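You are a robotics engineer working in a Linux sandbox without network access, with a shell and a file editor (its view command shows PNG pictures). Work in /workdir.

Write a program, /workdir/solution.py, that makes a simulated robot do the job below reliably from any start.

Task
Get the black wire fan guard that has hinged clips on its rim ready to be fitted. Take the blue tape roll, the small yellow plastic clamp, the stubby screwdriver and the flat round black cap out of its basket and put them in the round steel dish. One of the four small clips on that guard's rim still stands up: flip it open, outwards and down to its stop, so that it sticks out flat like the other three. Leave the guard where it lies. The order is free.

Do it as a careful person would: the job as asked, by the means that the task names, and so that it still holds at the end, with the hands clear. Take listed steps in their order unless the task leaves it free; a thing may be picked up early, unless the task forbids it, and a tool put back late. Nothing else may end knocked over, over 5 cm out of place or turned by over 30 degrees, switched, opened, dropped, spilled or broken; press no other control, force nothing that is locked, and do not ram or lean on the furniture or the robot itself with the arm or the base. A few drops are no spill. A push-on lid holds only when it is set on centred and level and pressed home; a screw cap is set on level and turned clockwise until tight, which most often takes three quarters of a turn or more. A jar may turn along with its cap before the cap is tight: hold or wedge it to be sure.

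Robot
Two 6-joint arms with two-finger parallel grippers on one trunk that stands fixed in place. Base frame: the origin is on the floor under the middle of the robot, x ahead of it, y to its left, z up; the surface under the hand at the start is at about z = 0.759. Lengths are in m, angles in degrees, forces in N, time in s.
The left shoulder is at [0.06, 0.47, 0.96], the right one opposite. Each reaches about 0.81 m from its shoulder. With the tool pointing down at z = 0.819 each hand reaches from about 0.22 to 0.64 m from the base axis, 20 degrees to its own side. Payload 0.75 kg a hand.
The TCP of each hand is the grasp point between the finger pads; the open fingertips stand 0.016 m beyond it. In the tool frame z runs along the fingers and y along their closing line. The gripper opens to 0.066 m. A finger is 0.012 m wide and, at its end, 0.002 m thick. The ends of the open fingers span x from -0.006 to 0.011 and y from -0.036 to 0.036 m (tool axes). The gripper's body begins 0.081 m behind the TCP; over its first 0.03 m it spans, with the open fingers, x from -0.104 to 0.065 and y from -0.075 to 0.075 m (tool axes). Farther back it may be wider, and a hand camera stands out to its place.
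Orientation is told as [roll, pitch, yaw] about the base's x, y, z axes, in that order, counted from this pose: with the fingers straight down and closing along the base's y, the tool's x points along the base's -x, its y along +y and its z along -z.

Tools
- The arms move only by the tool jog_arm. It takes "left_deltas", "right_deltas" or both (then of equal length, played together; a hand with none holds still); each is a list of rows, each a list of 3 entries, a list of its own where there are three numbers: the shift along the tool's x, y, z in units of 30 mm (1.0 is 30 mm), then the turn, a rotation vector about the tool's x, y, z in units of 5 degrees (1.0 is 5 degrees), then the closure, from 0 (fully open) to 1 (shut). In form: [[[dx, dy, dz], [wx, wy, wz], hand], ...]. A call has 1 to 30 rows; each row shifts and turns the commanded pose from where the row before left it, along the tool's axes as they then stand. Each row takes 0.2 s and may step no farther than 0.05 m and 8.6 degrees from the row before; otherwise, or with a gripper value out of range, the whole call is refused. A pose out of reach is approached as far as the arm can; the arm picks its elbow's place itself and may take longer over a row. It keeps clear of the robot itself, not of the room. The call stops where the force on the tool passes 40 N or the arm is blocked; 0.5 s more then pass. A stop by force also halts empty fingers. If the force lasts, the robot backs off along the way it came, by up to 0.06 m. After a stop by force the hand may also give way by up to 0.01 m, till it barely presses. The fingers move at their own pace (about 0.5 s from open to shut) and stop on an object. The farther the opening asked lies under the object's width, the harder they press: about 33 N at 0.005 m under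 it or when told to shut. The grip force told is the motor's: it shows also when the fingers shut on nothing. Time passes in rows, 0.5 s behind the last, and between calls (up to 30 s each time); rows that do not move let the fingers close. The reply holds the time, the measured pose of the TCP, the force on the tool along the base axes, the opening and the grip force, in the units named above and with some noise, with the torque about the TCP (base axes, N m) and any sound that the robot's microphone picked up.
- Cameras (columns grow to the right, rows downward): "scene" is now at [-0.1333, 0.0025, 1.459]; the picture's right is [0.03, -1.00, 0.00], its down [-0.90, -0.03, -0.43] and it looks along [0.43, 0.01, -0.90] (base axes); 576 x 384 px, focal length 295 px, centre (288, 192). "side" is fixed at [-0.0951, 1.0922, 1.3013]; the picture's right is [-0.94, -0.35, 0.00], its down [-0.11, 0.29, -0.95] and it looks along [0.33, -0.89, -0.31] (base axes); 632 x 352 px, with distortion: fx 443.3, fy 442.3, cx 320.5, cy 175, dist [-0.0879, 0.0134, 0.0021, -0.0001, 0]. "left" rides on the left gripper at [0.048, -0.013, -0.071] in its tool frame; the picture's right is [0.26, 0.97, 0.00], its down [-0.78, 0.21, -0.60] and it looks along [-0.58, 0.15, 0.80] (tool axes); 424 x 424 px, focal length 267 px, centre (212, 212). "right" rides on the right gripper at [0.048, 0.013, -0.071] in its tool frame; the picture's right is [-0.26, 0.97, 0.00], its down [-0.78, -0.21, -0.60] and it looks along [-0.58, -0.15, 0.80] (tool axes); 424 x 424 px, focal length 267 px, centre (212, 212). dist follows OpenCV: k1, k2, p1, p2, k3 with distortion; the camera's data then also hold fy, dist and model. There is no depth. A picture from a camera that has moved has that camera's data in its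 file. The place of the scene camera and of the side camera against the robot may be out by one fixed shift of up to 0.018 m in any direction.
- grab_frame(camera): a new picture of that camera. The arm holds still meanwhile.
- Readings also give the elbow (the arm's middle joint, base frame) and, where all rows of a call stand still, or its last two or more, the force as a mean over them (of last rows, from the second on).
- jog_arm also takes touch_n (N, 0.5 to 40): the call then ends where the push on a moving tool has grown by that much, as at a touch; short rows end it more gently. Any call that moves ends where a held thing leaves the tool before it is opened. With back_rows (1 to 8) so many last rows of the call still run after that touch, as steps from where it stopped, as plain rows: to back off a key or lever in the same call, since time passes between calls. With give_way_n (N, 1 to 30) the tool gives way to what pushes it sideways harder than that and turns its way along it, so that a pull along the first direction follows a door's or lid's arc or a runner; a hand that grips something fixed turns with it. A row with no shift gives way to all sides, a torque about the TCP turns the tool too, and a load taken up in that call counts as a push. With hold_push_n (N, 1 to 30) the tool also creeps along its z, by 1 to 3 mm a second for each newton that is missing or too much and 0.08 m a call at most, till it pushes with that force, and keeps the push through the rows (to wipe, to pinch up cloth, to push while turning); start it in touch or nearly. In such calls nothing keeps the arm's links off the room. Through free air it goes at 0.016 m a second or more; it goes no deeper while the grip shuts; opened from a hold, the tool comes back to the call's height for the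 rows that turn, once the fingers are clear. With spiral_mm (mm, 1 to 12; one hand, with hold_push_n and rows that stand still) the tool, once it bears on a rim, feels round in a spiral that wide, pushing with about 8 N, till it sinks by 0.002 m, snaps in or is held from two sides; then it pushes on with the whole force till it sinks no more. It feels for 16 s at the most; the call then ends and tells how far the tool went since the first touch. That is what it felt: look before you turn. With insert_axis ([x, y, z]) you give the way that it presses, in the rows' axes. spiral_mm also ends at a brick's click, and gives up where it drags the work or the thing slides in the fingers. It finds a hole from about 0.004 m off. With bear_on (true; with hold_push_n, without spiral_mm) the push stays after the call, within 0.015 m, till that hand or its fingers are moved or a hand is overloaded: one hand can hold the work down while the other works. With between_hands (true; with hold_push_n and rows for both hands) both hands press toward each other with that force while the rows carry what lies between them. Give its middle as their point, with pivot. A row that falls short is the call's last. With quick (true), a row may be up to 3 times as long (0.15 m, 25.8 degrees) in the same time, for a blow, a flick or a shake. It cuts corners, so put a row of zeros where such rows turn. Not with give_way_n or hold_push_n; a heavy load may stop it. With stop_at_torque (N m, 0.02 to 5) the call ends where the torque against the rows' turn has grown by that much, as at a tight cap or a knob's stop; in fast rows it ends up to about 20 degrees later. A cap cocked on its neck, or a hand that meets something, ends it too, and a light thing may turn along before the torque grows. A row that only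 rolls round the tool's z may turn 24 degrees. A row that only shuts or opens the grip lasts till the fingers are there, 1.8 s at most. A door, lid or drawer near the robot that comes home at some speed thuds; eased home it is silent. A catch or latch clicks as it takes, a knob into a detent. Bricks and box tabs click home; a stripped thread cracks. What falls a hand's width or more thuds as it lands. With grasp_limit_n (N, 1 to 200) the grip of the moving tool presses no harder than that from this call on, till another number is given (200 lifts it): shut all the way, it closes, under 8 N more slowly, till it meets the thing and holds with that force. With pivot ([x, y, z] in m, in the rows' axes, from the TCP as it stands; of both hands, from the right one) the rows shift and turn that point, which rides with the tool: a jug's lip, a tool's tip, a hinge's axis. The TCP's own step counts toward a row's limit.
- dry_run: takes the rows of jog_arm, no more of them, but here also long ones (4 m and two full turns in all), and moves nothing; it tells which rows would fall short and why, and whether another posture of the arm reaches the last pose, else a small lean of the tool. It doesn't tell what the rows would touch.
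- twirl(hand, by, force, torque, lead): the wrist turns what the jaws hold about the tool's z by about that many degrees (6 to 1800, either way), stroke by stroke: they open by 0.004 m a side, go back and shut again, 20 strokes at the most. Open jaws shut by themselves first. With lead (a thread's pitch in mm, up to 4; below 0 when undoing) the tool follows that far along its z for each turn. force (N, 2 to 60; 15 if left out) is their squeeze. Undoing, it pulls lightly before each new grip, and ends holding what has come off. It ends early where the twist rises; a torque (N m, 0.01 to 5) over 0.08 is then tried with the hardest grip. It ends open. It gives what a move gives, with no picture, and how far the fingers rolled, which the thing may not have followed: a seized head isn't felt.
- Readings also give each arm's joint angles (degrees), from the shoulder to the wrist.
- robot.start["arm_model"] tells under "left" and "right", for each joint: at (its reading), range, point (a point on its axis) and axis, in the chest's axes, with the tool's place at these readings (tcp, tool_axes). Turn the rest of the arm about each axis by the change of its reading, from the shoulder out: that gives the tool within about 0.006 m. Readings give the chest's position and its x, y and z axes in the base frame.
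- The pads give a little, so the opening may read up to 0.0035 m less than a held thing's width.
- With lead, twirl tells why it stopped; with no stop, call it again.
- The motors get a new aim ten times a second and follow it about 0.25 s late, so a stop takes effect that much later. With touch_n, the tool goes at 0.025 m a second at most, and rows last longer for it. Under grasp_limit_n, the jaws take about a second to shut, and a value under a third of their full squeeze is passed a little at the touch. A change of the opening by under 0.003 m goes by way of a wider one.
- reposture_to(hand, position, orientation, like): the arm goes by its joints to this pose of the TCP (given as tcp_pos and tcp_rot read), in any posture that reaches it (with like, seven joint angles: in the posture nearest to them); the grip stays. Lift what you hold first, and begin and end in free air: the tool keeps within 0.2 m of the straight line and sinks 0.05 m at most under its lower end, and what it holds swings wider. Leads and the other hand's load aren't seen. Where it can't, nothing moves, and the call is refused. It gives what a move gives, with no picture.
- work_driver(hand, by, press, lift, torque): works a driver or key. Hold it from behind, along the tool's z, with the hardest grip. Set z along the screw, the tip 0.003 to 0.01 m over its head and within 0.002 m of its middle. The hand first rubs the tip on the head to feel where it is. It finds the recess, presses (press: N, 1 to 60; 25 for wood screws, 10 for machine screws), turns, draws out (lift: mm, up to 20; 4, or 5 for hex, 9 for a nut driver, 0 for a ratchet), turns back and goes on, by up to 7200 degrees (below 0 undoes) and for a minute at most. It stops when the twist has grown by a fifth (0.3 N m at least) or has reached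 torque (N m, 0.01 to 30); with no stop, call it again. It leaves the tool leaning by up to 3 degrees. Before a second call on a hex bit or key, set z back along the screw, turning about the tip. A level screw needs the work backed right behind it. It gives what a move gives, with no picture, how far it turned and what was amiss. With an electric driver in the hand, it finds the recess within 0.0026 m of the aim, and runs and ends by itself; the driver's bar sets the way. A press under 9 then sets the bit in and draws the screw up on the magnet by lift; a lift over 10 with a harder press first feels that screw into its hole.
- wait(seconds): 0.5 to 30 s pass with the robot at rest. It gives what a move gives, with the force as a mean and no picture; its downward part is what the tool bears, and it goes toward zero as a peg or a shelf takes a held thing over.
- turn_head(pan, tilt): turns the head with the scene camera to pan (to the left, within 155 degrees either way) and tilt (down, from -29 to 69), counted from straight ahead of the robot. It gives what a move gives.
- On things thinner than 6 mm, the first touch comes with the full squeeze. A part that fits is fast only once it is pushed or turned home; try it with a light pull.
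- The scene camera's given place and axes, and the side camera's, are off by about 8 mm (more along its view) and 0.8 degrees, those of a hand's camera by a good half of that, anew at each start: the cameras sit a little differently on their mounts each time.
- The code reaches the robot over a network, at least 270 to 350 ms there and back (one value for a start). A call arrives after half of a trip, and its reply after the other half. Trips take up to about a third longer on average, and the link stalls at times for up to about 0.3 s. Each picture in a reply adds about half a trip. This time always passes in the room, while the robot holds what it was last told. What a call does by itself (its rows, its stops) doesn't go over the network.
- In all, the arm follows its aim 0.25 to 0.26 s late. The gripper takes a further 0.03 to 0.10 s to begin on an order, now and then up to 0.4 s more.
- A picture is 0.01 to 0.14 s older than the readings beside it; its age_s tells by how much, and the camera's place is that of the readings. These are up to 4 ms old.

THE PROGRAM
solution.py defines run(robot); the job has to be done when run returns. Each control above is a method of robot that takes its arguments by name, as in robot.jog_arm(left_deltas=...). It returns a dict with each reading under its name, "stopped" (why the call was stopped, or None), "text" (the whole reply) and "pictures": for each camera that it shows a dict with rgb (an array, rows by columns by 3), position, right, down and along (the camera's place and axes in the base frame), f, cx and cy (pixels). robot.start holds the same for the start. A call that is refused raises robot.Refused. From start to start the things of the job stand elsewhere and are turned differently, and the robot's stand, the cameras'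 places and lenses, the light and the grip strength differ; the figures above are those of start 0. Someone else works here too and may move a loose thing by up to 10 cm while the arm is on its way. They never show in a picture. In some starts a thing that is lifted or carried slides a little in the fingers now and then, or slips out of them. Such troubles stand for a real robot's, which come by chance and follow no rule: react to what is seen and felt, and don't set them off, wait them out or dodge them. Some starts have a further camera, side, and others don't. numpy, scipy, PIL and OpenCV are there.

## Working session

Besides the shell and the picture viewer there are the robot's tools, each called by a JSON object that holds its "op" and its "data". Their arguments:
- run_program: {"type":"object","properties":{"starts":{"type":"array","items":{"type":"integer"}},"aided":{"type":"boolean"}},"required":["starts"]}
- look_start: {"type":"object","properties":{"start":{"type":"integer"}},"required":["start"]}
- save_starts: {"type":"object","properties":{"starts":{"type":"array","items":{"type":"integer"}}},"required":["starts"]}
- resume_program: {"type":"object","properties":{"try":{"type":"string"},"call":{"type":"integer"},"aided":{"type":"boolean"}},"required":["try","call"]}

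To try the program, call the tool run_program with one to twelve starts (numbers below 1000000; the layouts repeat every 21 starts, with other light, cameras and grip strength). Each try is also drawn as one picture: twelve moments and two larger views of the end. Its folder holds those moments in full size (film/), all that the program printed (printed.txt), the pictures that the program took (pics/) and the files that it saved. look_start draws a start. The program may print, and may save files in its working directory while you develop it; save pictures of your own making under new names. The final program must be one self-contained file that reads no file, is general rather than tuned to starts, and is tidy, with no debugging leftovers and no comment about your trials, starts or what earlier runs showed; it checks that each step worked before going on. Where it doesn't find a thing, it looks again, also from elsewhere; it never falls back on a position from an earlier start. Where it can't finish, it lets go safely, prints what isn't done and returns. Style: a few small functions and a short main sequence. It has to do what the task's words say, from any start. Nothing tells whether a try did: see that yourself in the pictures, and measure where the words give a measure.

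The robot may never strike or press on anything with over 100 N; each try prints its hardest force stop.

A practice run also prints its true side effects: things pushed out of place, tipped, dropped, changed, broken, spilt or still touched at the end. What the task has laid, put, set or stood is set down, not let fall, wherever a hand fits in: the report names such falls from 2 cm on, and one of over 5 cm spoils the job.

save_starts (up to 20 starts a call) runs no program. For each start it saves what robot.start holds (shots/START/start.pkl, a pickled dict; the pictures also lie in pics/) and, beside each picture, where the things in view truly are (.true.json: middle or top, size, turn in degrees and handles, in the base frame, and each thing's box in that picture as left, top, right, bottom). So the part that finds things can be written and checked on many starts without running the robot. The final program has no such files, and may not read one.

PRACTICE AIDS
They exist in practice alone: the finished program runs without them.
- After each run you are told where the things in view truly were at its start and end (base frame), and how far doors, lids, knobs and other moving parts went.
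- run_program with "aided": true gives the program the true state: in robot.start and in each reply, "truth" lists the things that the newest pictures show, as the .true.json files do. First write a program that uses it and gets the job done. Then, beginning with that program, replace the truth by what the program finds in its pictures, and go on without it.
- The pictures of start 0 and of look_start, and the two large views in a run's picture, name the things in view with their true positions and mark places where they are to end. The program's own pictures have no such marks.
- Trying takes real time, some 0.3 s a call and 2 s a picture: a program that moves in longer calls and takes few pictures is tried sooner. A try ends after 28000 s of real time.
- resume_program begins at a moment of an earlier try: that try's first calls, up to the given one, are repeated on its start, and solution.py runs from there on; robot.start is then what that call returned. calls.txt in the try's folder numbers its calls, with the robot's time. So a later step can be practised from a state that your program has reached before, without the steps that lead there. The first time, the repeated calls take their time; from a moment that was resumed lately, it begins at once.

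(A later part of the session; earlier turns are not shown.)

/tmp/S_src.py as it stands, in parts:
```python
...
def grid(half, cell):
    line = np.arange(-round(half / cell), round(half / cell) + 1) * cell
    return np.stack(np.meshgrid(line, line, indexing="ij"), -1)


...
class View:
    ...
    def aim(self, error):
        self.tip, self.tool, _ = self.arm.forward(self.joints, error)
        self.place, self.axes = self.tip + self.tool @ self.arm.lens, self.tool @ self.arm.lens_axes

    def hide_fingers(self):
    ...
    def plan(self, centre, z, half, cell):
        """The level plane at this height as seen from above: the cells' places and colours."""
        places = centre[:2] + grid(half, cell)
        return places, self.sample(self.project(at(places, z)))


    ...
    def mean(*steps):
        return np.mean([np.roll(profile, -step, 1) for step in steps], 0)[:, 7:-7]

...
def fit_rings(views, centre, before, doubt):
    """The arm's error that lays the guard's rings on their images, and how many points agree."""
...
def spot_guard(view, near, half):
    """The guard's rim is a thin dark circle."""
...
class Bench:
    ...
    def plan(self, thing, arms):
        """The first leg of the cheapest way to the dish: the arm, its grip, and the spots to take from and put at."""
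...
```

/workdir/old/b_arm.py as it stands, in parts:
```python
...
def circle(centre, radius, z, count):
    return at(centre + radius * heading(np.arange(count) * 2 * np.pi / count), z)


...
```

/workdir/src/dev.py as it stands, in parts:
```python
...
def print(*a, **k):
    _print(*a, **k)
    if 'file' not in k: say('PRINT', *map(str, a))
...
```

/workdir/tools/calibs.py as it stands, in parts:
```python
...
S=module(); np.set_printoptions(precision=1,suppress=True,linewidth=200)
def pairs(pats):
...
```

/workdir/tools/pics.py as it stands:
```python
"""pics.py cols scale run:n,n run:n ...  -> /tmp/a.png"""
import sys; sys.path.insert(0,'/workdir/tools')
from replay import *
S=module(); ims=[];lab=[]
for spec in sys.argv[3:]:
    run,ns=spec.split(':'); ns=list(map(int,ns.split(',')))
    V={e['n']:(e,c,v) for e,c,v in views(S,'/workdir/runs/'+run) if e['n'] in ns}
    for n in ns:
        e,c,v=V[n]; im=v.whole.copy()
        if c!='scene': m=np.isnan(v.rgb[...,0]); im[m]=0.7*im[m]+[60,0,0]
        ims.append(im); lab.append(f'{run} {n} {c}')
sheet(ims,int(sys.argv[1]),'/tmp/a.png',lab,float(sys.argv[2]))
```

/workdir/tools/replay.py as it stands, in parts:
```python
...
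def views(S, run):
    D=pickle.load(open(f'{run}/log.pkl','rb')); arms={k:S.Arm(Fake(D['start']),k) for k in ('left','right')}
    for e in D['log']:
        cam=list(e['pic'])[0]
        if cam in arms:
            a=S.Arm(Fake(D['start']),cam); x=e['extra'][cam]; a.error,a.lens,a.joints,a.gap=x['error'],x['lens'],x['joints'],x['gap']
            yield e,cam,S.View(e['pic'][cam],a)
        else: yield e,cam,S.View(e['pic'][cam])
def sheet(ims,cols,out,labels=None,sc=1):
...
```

```bash
cd /workdir; cat tools/show.sh; grep -vE "^\[[0-9]+ [0-9]+s\]       mv" runs/013_start20/dev.txt | cut -c1-215 | sed -n 1,140p
```

```text
#!/bin/bash
# show.sh run from to  : compact log
awk -v a=${2:-0} -v b=${3:-9999} '{n=$1; gsub(/\[/,"",n); if(n+0>=a && n+0<=b) print}' runs/$1/dev.txt | sed -E "s/'(centre|yaw|tilt|now|n)': //g; s/ +/ /g" | cut -c1-${W:-200}
[4 9s]   dish ([ 0.388 -0.044] 0.5442) [ 38. -44.] {'centre': [0.39, -0.05, 0.78], 'yaw': -20.0, 'tilt': 0, 'n': 4}
[4 9s]   clips [256. 140. 346.  66.]
[4 9s] CHART True (0.3025 0.5442) [0.41  0.238] [ 0.388 -0.044] {'centre': [0.41, 0.23, 0.784], 'yaw': 0.0, 'tilt': 0, 'n': 4} {'centre': [0.39, -0.05, 0.78], 'yaw': -20.0, 'tilt': 0, 'n': 4}
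[8 18s]   rings 104 [43.6863 33.846  20.7706 12.4056  9.3723]
[8 18s]   rings 121 [10.0313 21.4214 10.2216 11.8015  2.8133]
[8 18s] CAL right [ 0.0537  0.0079 -0.0752] [3.0778 3.1666] [0.079  0.0162 0.0122]
[10 21s]   dish ([ 0.418 -0.034] 0.5016) [30. 10.] {'centre': [0.39, -0.05, 0.78], 'yaw': -20.0, 'tilt': 0, 'n': 10}
[10 21s]   seek black cap [ 0.418 -0.034  0.   ] 0.064 -> ([0.428 0.022 0.   ] 0.042) {'centre': [0.45, 0.18, 0.768], 'yaw': -90.0, 'tilt': 2, 'n': 10}
[10 21s]   seek yellow clamp [ 0.418 -0.034  0.   ] 0.064 -> ([ 0.356 -0.048  0.   ] 0.0) {'centre': [0.37, 0.18, 0.767], 'yaw': -45.0, 'tilt': 3, 'n': 10}
[10 21s]   seek stubby screwdriver [ 0.418 -0.034  0.   ] 0.064 -> ([0.4104 0.0128 5.336 ] 0.2363) {'centre': [0.44, 0.26, 0.779], 'yaw': 0.0, 'tilt': 0, 'n': 10}
[10 21s]   seek tape roll [ 0.418 -0.034  0.   ] 0.064 -> ([0.408 0.016 0.   ] 0.0722) {'centre': [0.36, 0.26, 0.773], 'yaw': -90.0, 'tilt': 2, 'n': 10}
[15 32s]   rings 423 [ -4.1907 -61.4668 -28.0222  13.9383   1.3498]
[15 32s]   rings 423 [-0.0513 -0.2575 -0.1042  0.0462 -0.0167]
[15 32s] CAL left [ 0.0491 -0.0099 -0.0666] [-0.243  -3.5365] [-0.0161  0.004   0.0013]
[15 32s]   seek tape roll [0.41  0.238 0.   ] 0.16 -> ([0.36   0.2648 0.    ] 0.7791) {'centre': [0.36, 0.26, 0.773], 'yaw': -90.0, 'tilt': 2, 'n': 15}
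[15 32s]   seek stubby screwdriver [0.41  0.238 0.   ] 0.16 -> ([0.4208 0.2684 0.05  ] 0.8356) {'centre': [0.44, 0.26, 0.779], 'yaw': 0.0, 'tilt': 0, 'n': 15}
[15 32s]   seek yellow clamp [0.41  0.238 0.   ] 0.16 -> ([0.3712 0.186  5.4978] 0.8284) {'centre': [0.37, 0.18, 0.767], 'yaw': -45.0, 'tilt': 3, 'n': 15}
[15 32s]   seek black cap [0.41  0.238 0.   ] 0.16 -> ([0.4508 0.19   0.    ] 0.6436) {'centre': [0.45, 0.18, 0.768], 'yaw': -90.0, 'tilt': 2, 'n': 15}
[17 36s]   rings 79 [ 9.2207 -9.0698  4.874   5.2278 -0.8325]
[17 36s]   mark 257.0 0 0.4635 {'centre': [0.377, 0.099, 0.815], 'now': 0.0, 'n': 17}
[23 49s]   rings 78 [ 2.1258 -9.489  -2.1466  2.841   0.0155]
[23 49s]   mark 257.0 105 0.4989 {'centre': [0.373, 0.092, 0.797], 'now': 90.0, 'n': 23}
[23 49s] CLIP {'centre': [0.373, 0.092, 0.797], 'now': 90.0, 'n': 23} {'centre': [0.411, 0.23, 0.784], 'yaw': -1.0, 'tilt': 0, 'n': 23}
[23 49s] PLAN black cap (left (3.1416 0.4) [0.4508 0.19   2.8798] [ 0.396  -0.0534  1.8326]) (1.4033 2.6876 2.1011)
[25 52s]   seek black cap [0.4508 0.19   2.8798] 0.05 -> ([0.4508 0.1848 2.8798] 0.6338) {'centre': [0.45, 0.179, 0.768], 'yaw': -91.0, 'tilt': 2, 'n': 25}
[31 61s]    lower left 3.2
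[32 63s]    grip left 0.0 0.0484
[35 68s]   dish ([ 0.418 -0.034] 0.1819) [0. 0.] {'centre': [0.39, -0.05, 0.78], 'yaw': -20.0, 'tilt': 0, 'n': 35}
[41 77s]    lower left 4.8
[42 79s]    grip left 0.0554 0.0555
[46 90s]   dish ([ 0.424 -0.028] 0.555) [6. 6.] {'centre': [0.39, -0.05, 0.78], 'yaw': -20.0, 'tilt': 0, 'n': 46}
[46 90s]   seek black cap [ 0.424 -0.028  0.   ] 0.064 -> ([ 0.4332 -0.0408  0.    ] 0.8237) {'centre': [0.396, -0.06, 0.777], 'yaw': -151.0, 'tilt': 0, 'n': 46}
[46 90s] PLAN yellow clamp (left (0.0 0.2) [0.3712 0.186  5.4978] [0.4027 0.0085 5.2068]) (0.3276 0.6967 0.3889)
[49 100s]   seek yellow clamp [0.3712 0.186  5.4978] 0.05 -> ([0.3732 0.1868 5.4978] 0.898) {'centre': [0.37, 0.18, 0.767], 'yaw': -46.0, 'tilt': 3, 'n': 49}
[56 110s]    lower left 0.6
[57 112s]    grip left 0.0 0.0129
[60 116s]   dish ([ 0.407 -0.038] 0.3208) [-17. -10.] {'centre': [0.39, -0.05, 0.78], 'yaw': -20.0, 'tilt': 0, 'n': 60}
[66 125s]    lower left 3.6
[67 127s]    grip left 0.0197 0.0198
[71 138s]   dish ([ 0.423 -0.029] 0.5695) [16.  9.] {'centre': [0.39, -0.05, 0.78], 'yaw': -20.0, 'tilt': 0, 'n': 71}
[71 138s]   seek black cap [ 0.423 -0.029  0.   ] 0.064 -> ([ 0.433 -0.043  0.   ] 0.7751) {'centre': [0.396, -0.06, 0.777], 'yaw': -151.0, 'tilt': 0, 'n': 71}
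[71 138s]   seek yellow clamp [ 0.423 -0.029  0.   ] 0.064 -> ([0.431  0.0158 4.9242] 0.8917) {'centre': [0.384, -0.007, 0.776], 'yaw': -63.0, 'tilt': 0, 'n': 71}
[71 138s] PLAN stubby screwdriver (left (0.0 0.4) [0.4208 0.2684 0.05  ] [0.4308 0.0012 5.4978]) (1.3841 7.3412 2.3449)
[74 146s]   seek stubby screwdriver [0.4208 0.2684 0.05  ] 0.05 -> ([0.4228 0.2672 0.    ] 0.8296) {'centre': [0.439, 0.261, 0.779], 'yaw': 2.0, 'tilt': 0, 'n': 74}
[79 154s]    lower left 0.9
[80 156s]    grip left 0.0 0.0329
[83 161s]   dish ([ 0.408 -0.042] 0.179) [-15. -13.] {'centre': [0.39, -0.05, 0.78], 'yaw': -20.0, 'tilt': 0, 'n': 83}
[83 161s] PRINT Trouble: the dish is not where it was
[93 178s]    lower left 1.1
[94 179s]    grip left 0.0399 0.0399
[98 186s]   dish ([ 0.39  -0.042] 0.5127) [ 40. -42.] {'centre': [0.39, -0.05, 0.78], 'yaw': -20.0, 'tilt': 0, 'n': 98}
[98 186s]   clips [258. 142.  68. 348.]
[98 186s] CHART True (0.3025 0.5127) [0.412 0.238] [ 0.39  -0.042] {'centre': [0.411, 0.23, 0.784], 'yaw': 1.0, 'tilt': 0, 'n': 98} {'centre': [0.39, -0.05, 0.78], 'yaw': -20.0, 'tilt': 0, 'n': 98}
[102 195s]   rings 90 [-48.5267 -22.6704 -27.6991 -17.6637   2.6622]
[102 195s]   rings 101 [ -6.6758  -4.4218  -9.9987 -13.5302   4.9183]
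[102 195s] CAL right [ 0.0537  0.0079 -0.0752] [-0.0851  1.6143] [ 0.0313 -0.055   0.0198]
[104 198s]   dish ([ 0.395 -0.081] 0.2539) [  5. -39.] {'centre': [0.39, -0.05, 0.78], 'yaw': -20.0, 'tilt': 0, 'n': 104}
[104 198s]   seek black cap [ 0.395 -0.081  0.   ] 0.064 -> ([ 0.4042 -0.113   0.    ] 0.8371) {'centre': [0.396, -0.06, 0.777], 'yaw': -151.0, 'tilt': 0, 'n': 104}
[104 198s]   seek yellow clamp [ 0.395 -0.081  0.   ] 0.064 -> ([ 0.399  -0.055   5.0742] 0.8998) {'centre': [0.384, -0.007, 0.776], 'yaw': -63.0, 'tilt': 0, 'n': 104}
[104 198s]   seek stubby screwdriver [ 0.395 -0.081  0.   ] 0.064 -> ([ 0.351 -0.069  0.   ] 0.0428) {'centre': [0.438, 0.263, 0.779], 'yaw': 1.0, 'tilt': 0, 'n': 104}
[104 198s]   seek tape roll [ 0.395 -0.081  0.   ] 0.064 -> ([ 0.351 -0.081  0.   ] 0.0146) {'centre': [0.36, 0.259, 0.773], 'yaw': -88.0, 'tilt': 2, 'n': 104}
[109 209s]   rings 400 [-4.1675 18.9314  5.4009 -6.1648  0.8761]
[109 209s]   rings 399 [ 0.0143  0.114   0.0427 -0.0235  0.0067]
[109 209s] CAL left [ 0.0491 -0.0099 -0.0666] [ 0.1691 -3.5087] [-0.014   0.0059  0.0014]
[109 209s]   seek tape roll [0.412 0.238 0.   ] 0.16 -> ([0.36  0.264 0.   ] 0.7857) {'centre': [0.36, 0.259, 0.773], 'yaw': -88.0, 'tilt': 2, 'n': 109}
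[109 209s]   seek stubby screwdriver [0.412 0.238 0.   ] 0.16 -> ([0.42   0.2704 0.05  ] 0.8384) {'centre': [0.438, 0.263, 0.779], 'yaw': 1.0, 'tilt': 0, 'n': 109}
[109 209s] PLAN stubby screwdriver (left (0.0 0.4) [0.42   0.2704 0.05  ] [ 0.4028 -0.0508  5.4978]) (2.1075 7.4537 2.4573)
[111 213s]   seek stubby screwdriver [0.42   0.2704 0.05  ] 0.05 -> ([0.4208 0.2676 0.05  ] 0.8325) {'centre': [0.438, 0.263, 0.779], 'yaw': 1.0, 'tilt': 0, 'n': 111}
[116 221s]    lower left 1.5
[117 223s]    grip left 0.0 0.0325
[120 228s]   dish ([ 0.393 -0.088] 0.1423) [-2. -7.] {'centre': [0.39, -0.05, 0.78], 'yaw': -20.0, 'tilt': 0, 'n': 120}
[120 228s] PRINT Trouble: the dish is not where it was
[130 246s]    lower left 1.2
[131 247s]    grip left 0.0395 0.0396
[135 254s]   dish ([ 0.388 -0.04 ] 0.5121) [ 38. -40.] {'centre': [0.39, -0.05, 0.78], 'yaw': -20.0, 'tilt': 0, 'n': 135}
[135 254s]   clips [257. 141.  67. 347.]
[135 254s] CHART True (0.3016 0.5121) [0.414 0.238] [ 0.388 -0.04 ] {'centre': [0.412, 0.229, 0.784], 'yaw': 0.0, 'tilt': 0, 'n': 135} {'centre': [0.39, -0.05, 0.78], 'yaw': -20.0, 'tilt': 0, 'n': 135}
[139 262s]   rings 108 [-23.2403  18.9061  -4.396    7.7622  10.1   ]
[139 262s]   rings 128 [-12.6315   5.8326  -2.7087   2.0177   4.4264]
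[139 262s] CAL right [ 0.0537  0.0079 -0.0752] [-2.1404  3.0317] [ 0.0102 -0.0752  0.0343]
[141 265s]   dish ([ 0.426 -0.052] 0.0192) [ 38. -12.] {'centre': [0.39, -0.05, 0.78], 'yaw': -20.0, 'tilt': 0, 'n': 141}
[141 265s] PRINT Trouble: the dish is not where it was
[144 271s]   dish ([ 0.39  -0.042] 0.5079) [ 40. -42.] {'centre': [0.39, -0.05, 0.78], 'yaw': -20.0, 'tilt': 0, 'n': 144}
[144 271s]   clips [257. 141.  67. 347.]
[144 271s] CHART True (0.3001 0.5079) [0.414 0.238] [ 0.39  -0.042] {'centre': [0.412, 0.229, 0.784], 'yaw': 0.0, 'tilt': 0, 'n': 144} {'centre': [0.39, -0.05, 0.78], 'yaw': -20.0, 'tilt': 0, 'n': 144}
[148 279s]   rings 124 [ -8.8651 -19.0587  -4.9925 -16.0634   7.147 ]
[148 279s]   rings 144 [-13.0506  -7.6035  -4.3672  -0.894    0.0514]
[148 279s] CAL right [ 0.0537  0.0079 -0.075 ] [-3.3961  1.5041] [-0.0332 -0.0202  0.0415]
[150 282s]   dish ([ 0.355 -0.045] 0.3246) [-35.  -3.] {'centre': [0.39, -0.05, 0.78], 'yaw': -20.0, 'tilt': 0, 'n': 150}
[150 282s]   seek black cap [ 0.355 -0.045  0.   ] 0.064 -> ([ 0.3574 -0.0746  0.    ] 0.3059) {'centre': [0.396, -0.06, 0.777], 'yaw': -151.0, 'tilt': 0, 'n': 150}
[150 282s]   seek yellow clamp [ 0.355 -0.045  0.   ] 0.064 -> ([ 0.3526 -0.013   5.0242] 0.7548) {'centre': [0.384, -0.007, 0.776], 'yaw': -63.0, 'tilt': 0, 'n': 150}
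[150 282s]   seek stubby screwdriver [ 0.355 -0.045  0.   ] 0.064 -> ([ 0.297  -0.025   5.7596] 0.1113) {'centre': [0.437, 0.265, 0.779], 'yaw': 1.0, 'tilt': 0, 'n': 150}
[150 282s]   seek tape roll [ 0.355 -0.045  0.   ] 0.064 -> ([ 0.309 -0.027  0.   ] 0.0075) {'centre': [0.359, 0.258, 0.774], 'yaw': -84.0, 'tilt': 2, 'n': 150}
[155 294s]   rings 373 [-5.6724  4.1329  1.1795 -2.0325 -0.2976]
[155 294s]   rings 373 [-0.0106  0.0166  0.0038 -0.0075  0.0007]
[155 294s] CAL left [ 0.0495 -0.0099 -0.0672] [-0.1565 -3.2709] [-0.0128  0.0038  0.0011]
[155 294s]   seek tape roll [0.414 0.238 0.   ] 0.16 -> ([0.3604 0.2628 0.    ] 0.784) {'centre': [0.359, 0.258, 0.774], 'yaw': -84.0, 'tilt': 2, 'n': 155}
[155 294s]   seek stubby screwdriver [0.414 0.238 0.   ] 0.16 -> ([0.42   0.2724 0.05  ] 0.8225) {'centre': [0.437, 0.265, 0.779], 'yaw': 1.0, 'tilt': 0, 'n': 155}
[155 294s]   seek black cap [0.414 0.238 0.   ] 0.16 -> ([0.278 0.222 0.   ] 0.2176) {'centre': [0.396, -0.06, 0.777], 'yaw': -151.0, 'tilt': 0, 'n': 155}
[155 294s]   seek black cap [0.414 0.238 0.   ] 0.16 -> ([0.432 0.246 0.   ] 0.1384) {'centre': [0.396, -0.06, 0.777], 'yaw': -151.0, 'tilt': 0, 'n': 155}
[155 294s]   seek black cap [0.3845 0.0965 0.    ] 0.38 -> ([ 0.4049 -0.0523  0.    ] 0.3303) {'centre': [0.396, -0.06, 0.777], 'yaw': -151.0, 'tilt': 0, 'n': 155}
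[158 303s]   seek black cap [ 0.4049 -0.0523  0.    ] 0.05 -> ([ 0.3645 -0.0923  0.    ] 0.2616) {'centre': [0.396, -0.06, 0.777], 'yaw': -151.0, 'tilt': 0, 'n': 158}
[161 312s]   seek black cap [0.414 0.238 0.   ] 0.16 -> ([0.43  0.248 0.   ] 0.1465) {'centre': [0.395, -0.062, 0.777], 'yaw': -151.0, 'tilt': 0, 'n': 161}
[163 316s]   seek black cap [0.414 0.238 0.   ] 0.16 -> ([0.278 0.194 0.   ] 0.2249) {'centre': [0.395, -0.062, 0.777], 'yaw': -151.0, 'tilt': 0, 'n': 163}
[166 324s]   seek black cap [ 0.355 -0.045  0.   ] 0.16 -> ([ 0.357 -0.077  0.   ] 0.3203) {'centre': [0.395, -0.062, 0.777], 'yaw': -151.0, 'tilt': 0, 'n': 166}
[168 327s]   seek black cap [ 0.357 -0.077  0.   ] 0.05 -> ([ 0.3778 -0.0654  0.    ] 0.2754) {'centre': [0.395, -0.062, 0.777], 'yaw': -151.0, 'tilt': 0, 'n': 168}
[170 329s]   seek black cap [ 0.355 -0.045  0.   ] 0.16 -> ([ 0.3678 -0.097   0.    ] 0.4728) {'centre': [0.395, -0.062, 0.777], 'yaw': -151.0, 'tilt': 0, 'n': 170}
[172 332s]   seek black cap [ 0.3678 -0.097   0.    ] 0.05 -> ([ 0.3698 -0.0598  0.    ] 0.2633) {'centre': [0.395, -0.062, 0.777], 'yaw': -151.0, 'tilt': 0, 'n': 172}
[175 341s]   seek black cap [0.3845 0.0965 0.    ] 0.16 -> ([ 0.4029 -0.0511  0.    ] 0.3052) {'centre': [0.395, -0.063, 0.777], 'yaw': -152.0, 'tilt': 0, 'n': 175}
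[178 350s]   seek black cap [ 0.4029 -0.0511  0.    ] 0.05 -> ([ 0.3869 -0.0731  0.    ] 0.2198) {'centre': [0.395, -0.063, 0.777], 'yaw': -152.0, 'tilt': 0, 'n': 178}
[181 359s]   seek black cap [0.3845 0.0965 0.    ] 0.16 -> ([0.2765 0.1405 0.    ] 0.2281) {'centre': [0.396, -0.069, 0.777], 'yaw': -149.0, 'tilt': 0, 'n': 181}
[183 363s]   seek black cap [0.3845 0.2465 0.    ] 0.16 -> ([0.4305 0.2445 0.    ] 0.1686) {'centre': [0.396, -0.069, 0.777], 'yaw': -149.0, 'tilt': 0, 'n': 183}
[185 367s]   seek black cap [0.3845 0.2465 0.    ] 0.16 -> ([0.2765 0.2625 0.    ] 0.2281) {'centre': [0.396, -0.069, 0.777], 'yaw': -149.0, 'tilt': 0, 'n': 185}
[187 372s]   seek black cap [0.3845 0.3965 0.    ] 0.16 -> ([0.4405 0.2585 0.    ] 0.1096) {'centre': [0.396, -0.069, 0.777], 'yaw': -149.0, 'tilt': 0, 'n': 187}
[189 376s]   seek black cap [0.3845 0.3965 0.    ] 0.16 -> ([0.2785 0.3725 0.    ] 0.1968) {'centre': [0.396, -0.069, 0.777], 'yaw': -149.0, 'tilt': 0, 'n': 189}
[192 383s]   seek black cap [ 0.3845 -0.0535  0.    ] 0.16 -> ([ 0.3533 -0.0799  0.    ] 0.2906) {'centre': [0.396, -0.069, 0.777], 'yaw': -149.0, 'tilt': 0, 'n': 192}
[194 387s]   seek black cap [ 0.3845 -0.0535  0.    ] 0.16 -> ([ 0.3649 -0.1031  0.    ] 0.4265) {'centre': [0.396, -0.069, 0.777], 'yaw': -149.0, 'tilt': 0, 'n': 194}
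[196 390s]   seek black cap [ 0.3649 -0.1031  0.    ] 0.05 -> ([ 0.3745 -0.0671  0.    ] 0.265) {'centre': [0.396, -0.069, 0.777], 'yaw': -149.0, 'tilt': 0, 'n': 196}
[198 392s]   seek black cap [ 0.3845 -0.2035  0.    ] 0.16 -> ([ 0.3725 -0.0815  0.    ] 0.1086) {'centre': [0.396, -0.069, 0.777], 'yaw': -149.0, 'tilt': 0, 'n': 198}
[200 396s]   seek black cap [ 0.3845 -0.2035  0.    ] 0.16 -> ([ 0.3745 -0.0643  0.    ] 0.3929) {'centre': [0.396, -0.069, 0.777], 'yaw': -149.0, 'tilt': 0, 'n': 200}
[202 399s]   seek black cap [ 0.3745 -0.0643  0.    ] 0.05 -> ([ 0.3677 -0.1011  0.    ] 0.307) {'centre': [0.396, -0.069, 0.777], 'yaw': -149.0, 'tilt': 0, 'n': 202}
[202 399s] PLAN stubby screwdriver (left (0.0 0.2) [0.42   0.2724 0.05  ] [ 0.3472 -0.0118  3.927 ]) (0.7615 6.446 3.0651)
[205 408s]   seek stubby screwdriver [0.42   0.2724 0.05  ] 0.05 -> ([0.4196 0.2696 0.05  ] 0.8563) {'centre': [0.437, 0.265, 0.779], 'yaw': 1.0, 'tilt': 0, 'n': 205}
[210 416s]    lower left -0.3
[211 418s]    grip left 0.0 0.0325
[214 426s]   dish ([ 0.374 -0.044] 0.3065) [19.  1.] {'centre': [0.391, -0.052, 0.78], 'yaw': -21.0, 'tilt': 0, 'n': 214}
[223 439s]    lower left 3.5
[224 441s]    grip left 0.0395 0.0394
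[228 452s]   dish ([ 0.339 -0.056] 0.3373) [-35. -12.] {'centre': [0.387, -0.044, 0.78], 'yaw': -18.0, 'tilt': 0, 'n': 228}
[228 452s]   seek yellow clamp [ 0.339 -0.056  0.   ] 0.064 -> ([ 0.359 -0.024  0.   ] 0.0492) {'centre': [0.387, -0.005, 0.777], 'yaw': -60.0, 'tilt': 1, 'n': 228}
[228 452s]   seek stubby screwdriver [ 0.339 -0.056  0.   ] 0.064 -> ([ 0.3438 -0.0252  3.877 ] 0.5604) {'centre': [0.36, -0.027, 0.792], 'yaw': -134.0, 'tilt': 10, 'n': 228}
[228 452s]   seek black cap [ 0.339 -0.056  0.   ] 0.064 -> ([ 0.3578 -0.0772  0.    ] 0.3227) {'centre': [0.394, -0.061, 0.777], 'yaw': -146.0, 'tilt': 0, 'n': 228}
[228 452s] PLAN tape roll (left (0.0 0.4) [0.3604 0.2628 5.7596] [ 0.3638 -0.0709  5.4978]) (1.2812 8.9644 1.3745)
[231 461s]   seek tape roll [0.3604 0.2628 5.7596] 0.05 -> ([0.3576 0.2596 5.7596] 0.8092) {'centre': [0.357, 0.257, 0.774], 'yaw': -82.0, 'tilt': 2, 'n': 231}
[236 469s]    lower left -0.2
[237 470s]    grip left 0.0 0.0151
[240 476s]   dish ([ 0.355 -0.052] 0.1442) [16.  4.] {'centre': [0.387, -0.044, 0.78], 'yaw': -18.0, 'tilt': 0, 'n': 240}
[240 476s] PRINT Trouble: the dish is not where it was
[250 493s]    lower left -1.5
[251 495s]    grip left 0.0214 0.0215
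```

View /workdir/runs/013_start20/film.png

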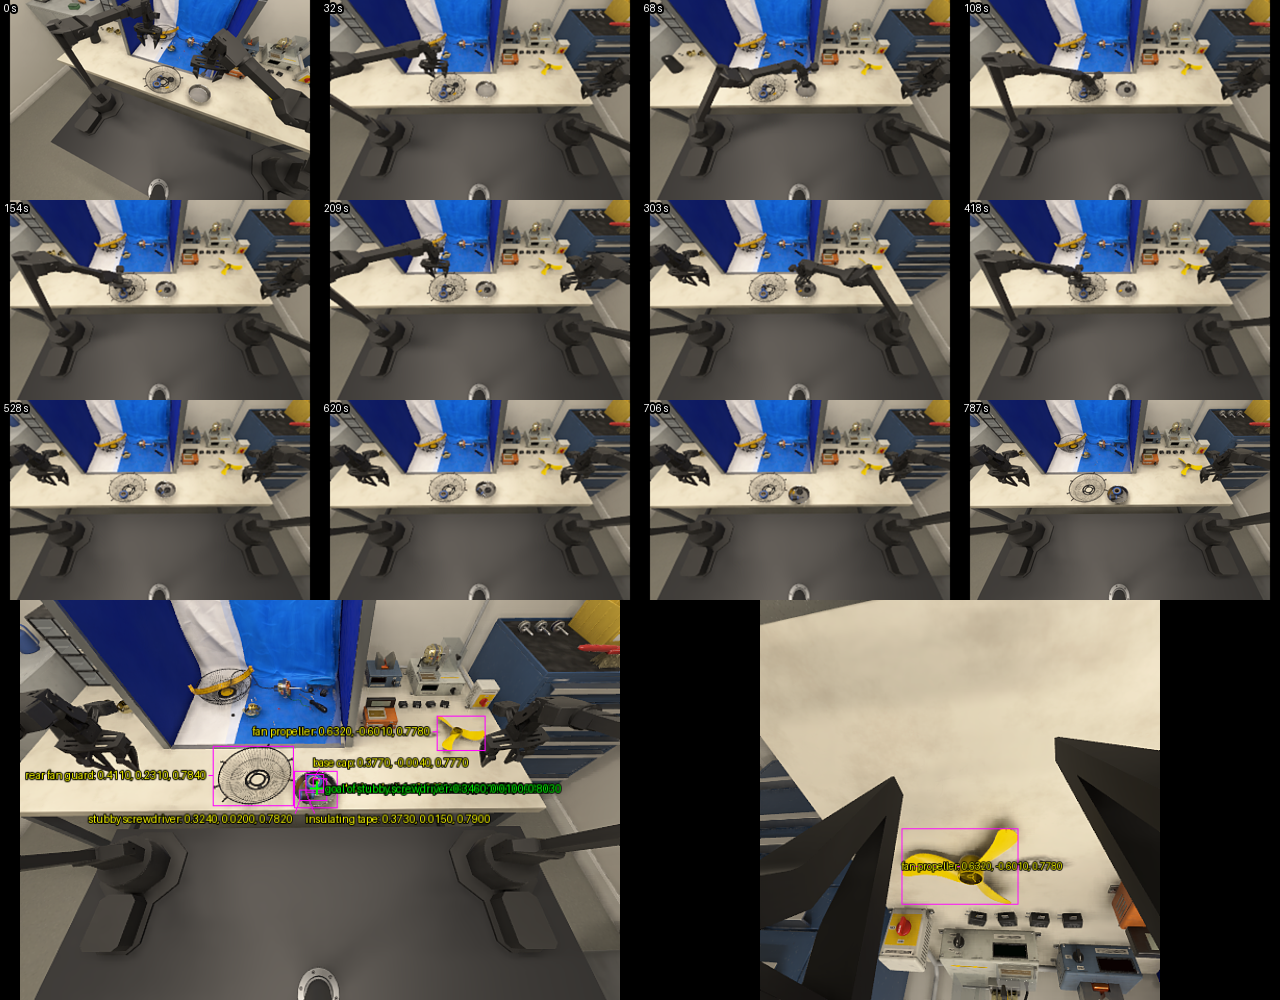

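```bash
cd /workdir && export OMP_NUM_THREADS=1; cat tools/calibs.py; python3 tools/pics.py 4 1 013_start20:6,8,13,15; grep -h -B1 "CAL right" runs/01[03]_start*/dev.txt | grep -v "^--" | paste - - | sed -E 's/ +/ /g' | awk '{print $4}' | tr '\n' ' '; grep -n "CAL right" runs/01[03]_start*/dev.txt | head -0
```

```text
import sys,time; sys.path.insert(0,'/workdir/tools')
from replay import *
S=module(); np.set_printoptions(precision=1,suppress=True,linewidth=200)
def pairs(pats):
    for p in pats:
        for run in sorted(glob.glob(f'/workdir/runs/{p}')):
            VV=[x for x in views(S,run)]; done=set()
            for i,(e,c,v) in enumerate(VV[:-2]):
                if 'calibrate' in e['why'] and 'calibrate' in VV[i+1][0]['why'] and VV[i+1][1]==c and c not in done and 'calibrate' in e['why'][:3]:
                    done.add(c); nx=next(x for x,_,_ in VV[i+2:])
                    arm=v.arm; v2=VV[i+1][2]; v2.arm=arm; arm.lens=nx['extra'][c]['lens']; arm.error=np.zeros(5)
                    v.hide_fingers(); v2.hide_fingers()
                    yield run.split('/')[-1],c,arm,[v,v2],e['guard'],e['truth']
if __name__=='__main__':
  for run,c,arm,V,guard,T in pairs(sys.argv[1:]):
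    res=[]; t0=time.time()
    for a,b in [(0,0),(0.05,0),(-0.05,0),(0,0.05),(0,-0.05)]:
        e0=np.r_[a,b,0,0,0]
        for v in V: v.aim(e0)
        seen=max((S.spot_guard(v,guard,0.08) for v in V),key=lambda f:f[1])[0]
        err=e0+np.r_[0,0,guard-seen,0]
        for _ in range(2): err,ag=S.fit_rings(V,guard,err,[0.03,0.03,0.05,0.05,0.005])
        res.append((ag,err))
    best=max(res,key=lambda r:r[0])
    print(run,c[0],[r[0] for r in res],np.degrees(res[0][1][:2]),np.degrees(best[1][:2]),(best[1][2:]-res[0][1][2:])*1e3,round(time.time()-t0,1),flush=True)
495 489 368 401 363 296 360 367 403 434 429 439 386 452 393 444 389 460 445 395 454 452 457 379 360 386 490 448 439 382 407 534 407 407 398 393 537 441 461 351 121 101 128 144 115 116 372 374 403 409 489 487 
```

View /tmp/a.png

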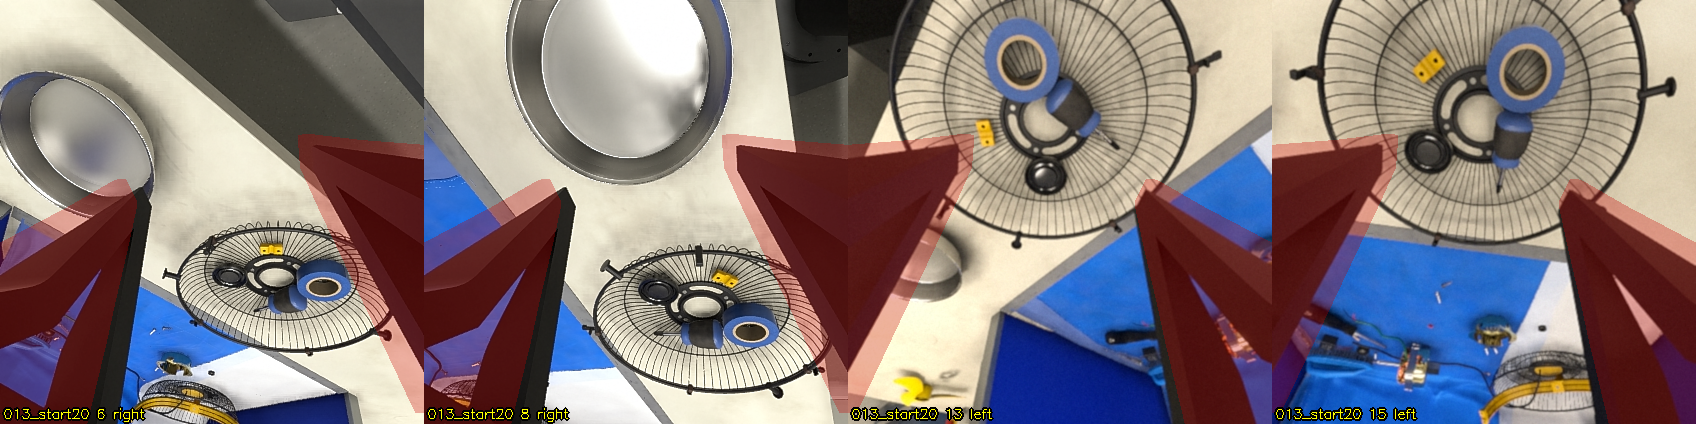

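```bash
cd /workdir && export OMP_NUM_THREADS=1; cat > tools/lens.py <<'X'
import sys,time; sys.path.insert(0,'/workdir/tools')
from calibs import *
from scipy import ndimage
np.set_printoptions(precision=1,suppress=True,linewidth=200)
outline = np.array([[0.0093, 0.0423, -0.02], [0.0048, 0.0345, 0], [0.0048, 0.033, 0], [-0.0048, 0.033, 0], [-0.0085, 0.033, -0.02]])
share = np.linspace(0.1, 0.9, 8)[:, None, None]
def contrast(arm,views,image,trials,off=1.5):
    c=0
    for side in (1, -1):
        local = (outline[:, None] * [1, side, 1] - trials) @ arm.lens_axes
        pixels = views[0].middle + views[0].focal * local[..., :2] / local[..., 2:]
        for first in (0, 2, 3):
            edge = pixels[first + 1] - pixels[first]
            outward = edge[:, ::-1] * [-side, side] / np.linalg.norm(edge, axis=1, keepdims=True)
            for way in (1, -1):
                spots = pixels[first] + share * edge + off * way * outward
                c += way * ndimage.map_coordinates(image, spots.T[::-1], order=1).sum(1)
    return c
def cube(half,cell):
    line=S.grid(half,cell)[:,0,0]; return np.stack(np.meshgrid(line,line,line),-1).reshape(-1,3)
def nominal(arm): return np.array([0.0481,-0.0125*(1 if arm.side=='left' else -1),-0.0712])-S.TIP
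def rings(arm,V,guard):
    for v in V: v.hide_fingers(); v.aim(np.zeros(5))
    seen=max((S.spot_guard(v,guard,0.08) for v in V),key=lambda f:f[1])[0]
    err=np.r_[0,0,guard-seen,0]
    for _ in range(2): err,ag=S.fit_rings(V,guard,err,[0.03,0.03,0.05,0.05,0.005])
    return err,ag
if __name__=='__main__':
  for run,c,arm,V,guard,T in pairs(sys.argv[1:]):
    image=np.sqrt(cv2.GaussianBlur(np.mean([v.whole for v in V],(0,3)),(0,0),1.0)); n=nominal(arm); old=arm.lens.copy()
    tr=n+cube(0.015,0.0005); s=np.concatenate([contrast(arm,V,image,t) for t in np.array_split(tr,20)]); b=tr[s.argmax()]
    for h,ce in ((0.0008,0.0002),): t=b+cube(h,ce); s2=contrast(arm,V,image,t); b=t[s2.argmax()]
    r=''
    if np.linalg.norm(b-old)>0.0006:
        r=rings(arm,V,guard)[1]; arm.lens=b; r=(r,rings(arm,V,guard)[1])
    print(run[-11:],c[0],(old-n)*1e3,contrast(arm,V,image,old[None]).round(),(b-n)*1e3,s2.max().round(),r,flush=True)
X
python3 tools/lens.py '013_start*' '010_start*'
```

```text
013_start0 r [-1.8  0.8  6.8] [281.] [-1.7  0.8  6.7] 279.0 
013_start0 l [ 1.2 -0.8  2.8] [214.] [ 1.3 -0.8  2.7] 214.0 
013_start12 r [ 0.   0.6 -3.4] [241.] [ 0.   0.7 -3.6] 242.0 
013_start12 l [-6.6  0.   1.8] [195.] [-6.7  0.   2. ] 194.0 
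013_start16 r [ 0.4 -5.6  5.4] [226.] [ 0.5 -5.5  5.3] 227.0 
013_start16 l [-0.8 -3.  -0.4] [169.] [-0.8 -3.  -0.4] 169.0 
013_start17 r [-1.8 -0.6 -0.8] [249.] [-1.8 -0.5 -0.9] 250.0 
013_start17 l [ 0.4 -2.8  5.6] [199.] [ 0.3 -2.8  5.6] 199.0 
013_start18 r [-3.8  2.6  9. ] [222.] [-3.8  2.7  8.9] 223.0 
013_start18 l [-3.2 -0.4  1.4] [205.] [-3.2 -0.5  1.4] 206.0 
013_start19 r [ 4.2  0.8 -2.2] [266.] [ 4.2  0.7 -2.1] 267.0 
013_start19 l [ 0.  -2.   2.2] [211.] [ 0.  -2.   2.2] 211.0 
013_start2 r [1.  0.  0.6] [192.] [1.  0.  0.7] 192.0 
013_start2 l [ 5.4 -1.6 -2.2] [200.] [ 5.5 -1.7 -2.4] 201.0 
013_start20 r [ 5.6 -4.6 -4. ] [260.] [ 5.5 -4.7 -3.8] 260.0 
013_start20 l [1.  2.6 4.6] [211.] [1.  2.7 4.7] 209.0 
013_start5 r [-4.  -2.2  7.6] [219.] [-4.  -2.2  7.5] 219.0 
013_start5 l [-5.6 -4.6  0.2] [185.] [-5.7 -4.5  0.4] 186.0 
013_start6 r [ 0.  -0.2  2.6] [202.] [ 0.  -0.2  2.7] 202.0 
013_start6 l [ 2.  -1.6 -3.6] [190.] [ 1.8 -1.5 -3.1] 189.0 
013_start8 r [ 2.8 -2.4 -0.8] [197.] [ 3.  -2.3 -1. ] 198.0 
013_start8 l [1.8 1.8 1.2] [173.] [1.7 1.8 1.1] 174.0 
013_start9 r [-0.6  3.  -1.4] [252.] [-0.7  3.  -1.3] 253.0 
013_start9 l [ 2.   0.8 -6.4] [214.] [ 2.   0.8 -6.3] 214.0 
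010_start1 r [ 5.8 -0.4 -8. ] [233.] [ 5.8 -0.5 -7.9] 232.0 
010_start1 l [0.2 1.4 0.6] [207.] [0.2 1.3 0.6] 208.0 
010_start10 r [-2.   3.   0.4] [269.] [-2.   3.   0.5] 269.0 
010_start10 l [ 1.4 -3.4 -2.4] [199.] [ 1.5 -3.5 -2.5] 197.0 
010_start11 r [-3.   0.4  1.6] [215.] [-3.   0.5  1.5] 215.0 
010_start11 l [ 5.4  5.4 -1.2] [213.] [ 5.3  5.5 -1.1] 215.0 
010_start13 r [-1.8 -2.  -1. ] [201.] [-1.8 -2.  -1. ] 201.0 
010_start13 l [-1.   1.8 -1.6] [232.] [-1.   1.8 -1.5] 232.0 
010_start14 r [-4.4  1.   3.4] [258.] [-4.5  1.   3.5] 258.0 
010_start14 l [-2.6 -1.2  2.4] [220.] [-2.7 -1.3  2.4] 219.0 
010_start15 r [ 3.4  4.2 -2.4] [264.] [ 3.5  4.3 -2.6] 264.0 
010_start15 l [ 3.2 -6.4 -9. ] [178.] [ 3.2 -6.5 -9.2] 179.0 
010_start16 r [ 0.4 -5.6  5.6] [224.] [ 0.5 -5.5  5.3] 224.0 
010_start16 l [-0.8 -3.  -0.4] [173.] [-0.8 -3.  -0.4] 173.0 
010_start3 r [ 9.   0.4 -5.2] [240.] [ 9.   0.3 -5.1] 239.0 
010_start3 l [-5.6 -3.  -0.2] [166.] [-5.7 -3.   0.1] 166.0 
010_start4 r [-4.2 -3.8  1.6] [221.] [-4.1 -3.8  1.6] 221.0 
010_start4 l [-7.6 -1.   6.2] [169.] [-7.5 -1.   6. ] 169.0 
010_start5 r [-4.  -2.2  7.6] [216.] [-4.  -2.2  7.5] 215.0 
010_start5 l [-5.6 -4.6  0.2] [186.] [-5.7 -4.5  0.4] 187.0 
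010_start7 r [2.6 1.2 4.6] [176.] [ 0.2 -1.3  9.1] 187.0 (386, 347)
010_start7 l [-0.8  0.4 -1.2] [202.] [-0.8  0.3 -1.4] 202.0 
010_start9 r [-0.6  3.2 -1.6] [254.] [-0.7  3.  -1.3] 255.0 
010_start9 l [ 2.   0.8 -6.4] [214.] [ 2.   0.8 -6.5] 214.0 
```

```bash
cd /workdir && export OMP_NUM_THREADS=1; python3 tools/calibs.py '013_start20' 013_start12 013_start17 013_start0; cat > /tmp/t.py <<'X'
import sys; sys.path.insert(0,'/workdir/tools')
from calibs import *
ims=[]
for run,c,arm,V,guard,T in pairs(['013_start20']):
    if c!='right': continue
    for v in V:
        v.aim(np.zeros(5)); f=S.spot_guard(v,guard,0.08); print(f,guard,S.spot_guard(v,guard,0.15))
        p,col=v.plan(guard,S.RIM_Z,0.23,0.001); im=np.nan_to_num(col*200).clip(0,255).astype(np.uint8).copy()
        cv2.circle(im,tuple(int(x) for x in ((f[0]-p[0,0])/0.001)[::-1]),130,(255,0,0),1); ims.append(im[::-1,::-1])
sheet(ims,2,'/tmp/a.png')
X
python3 /tmp/t.py
```

```text
013_start20 r [121, 120, 117, 95, 111] [3.1 3.2] [3.1 3.2] [0. 0. 0.] 4.3
013_start20 l [423, 423, 423, 423, 423] [-0.2 -3.5] [-0.2 -3.5] [0. 0. 0.] 3.1
013_start12 r [534, 534, 534, 534, 534] [ 2.9 -1.6] [ 2.9 -1.6] [0. 0. 0.] 2.2
013_start12 l [439, 439, 439, 439, 439] [ 3.4 -1.4] [ 3.4 -1.4] [0. 0. 0.] 2.4
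013_start17 r [537, 537, 537, 537, 537] [ 3.4 -0.7] [ 3.4 -0.7] [0. 0. 0.] 2.5
013_start17 l [397, 397, 397, 397, 397] [-1.6 -1.7] [-1.6 -1.7] [0. 0. 0.] 3.0
013_start0 r [382, 382, 382, 385, 382] [-0.4 -0.4] [-0.4 -0.4] [0.  0.1 0.1] 2.6
013_start0 l [423, 423, 423, 423, 423] [0.7 2.7] [0.7 2.7] [0. 0. 0.] 2.0
(array([0.4, 0.2]), 0.23295895755290985) [0.4 0.2] (array([0.4, 0.2]), 0.23295895755290985)
(array([0.4, 0.3]), 0.21764127910137177) [0.4 0.2] (array([0.4, 0.3]), 0.21764127910137177)
```

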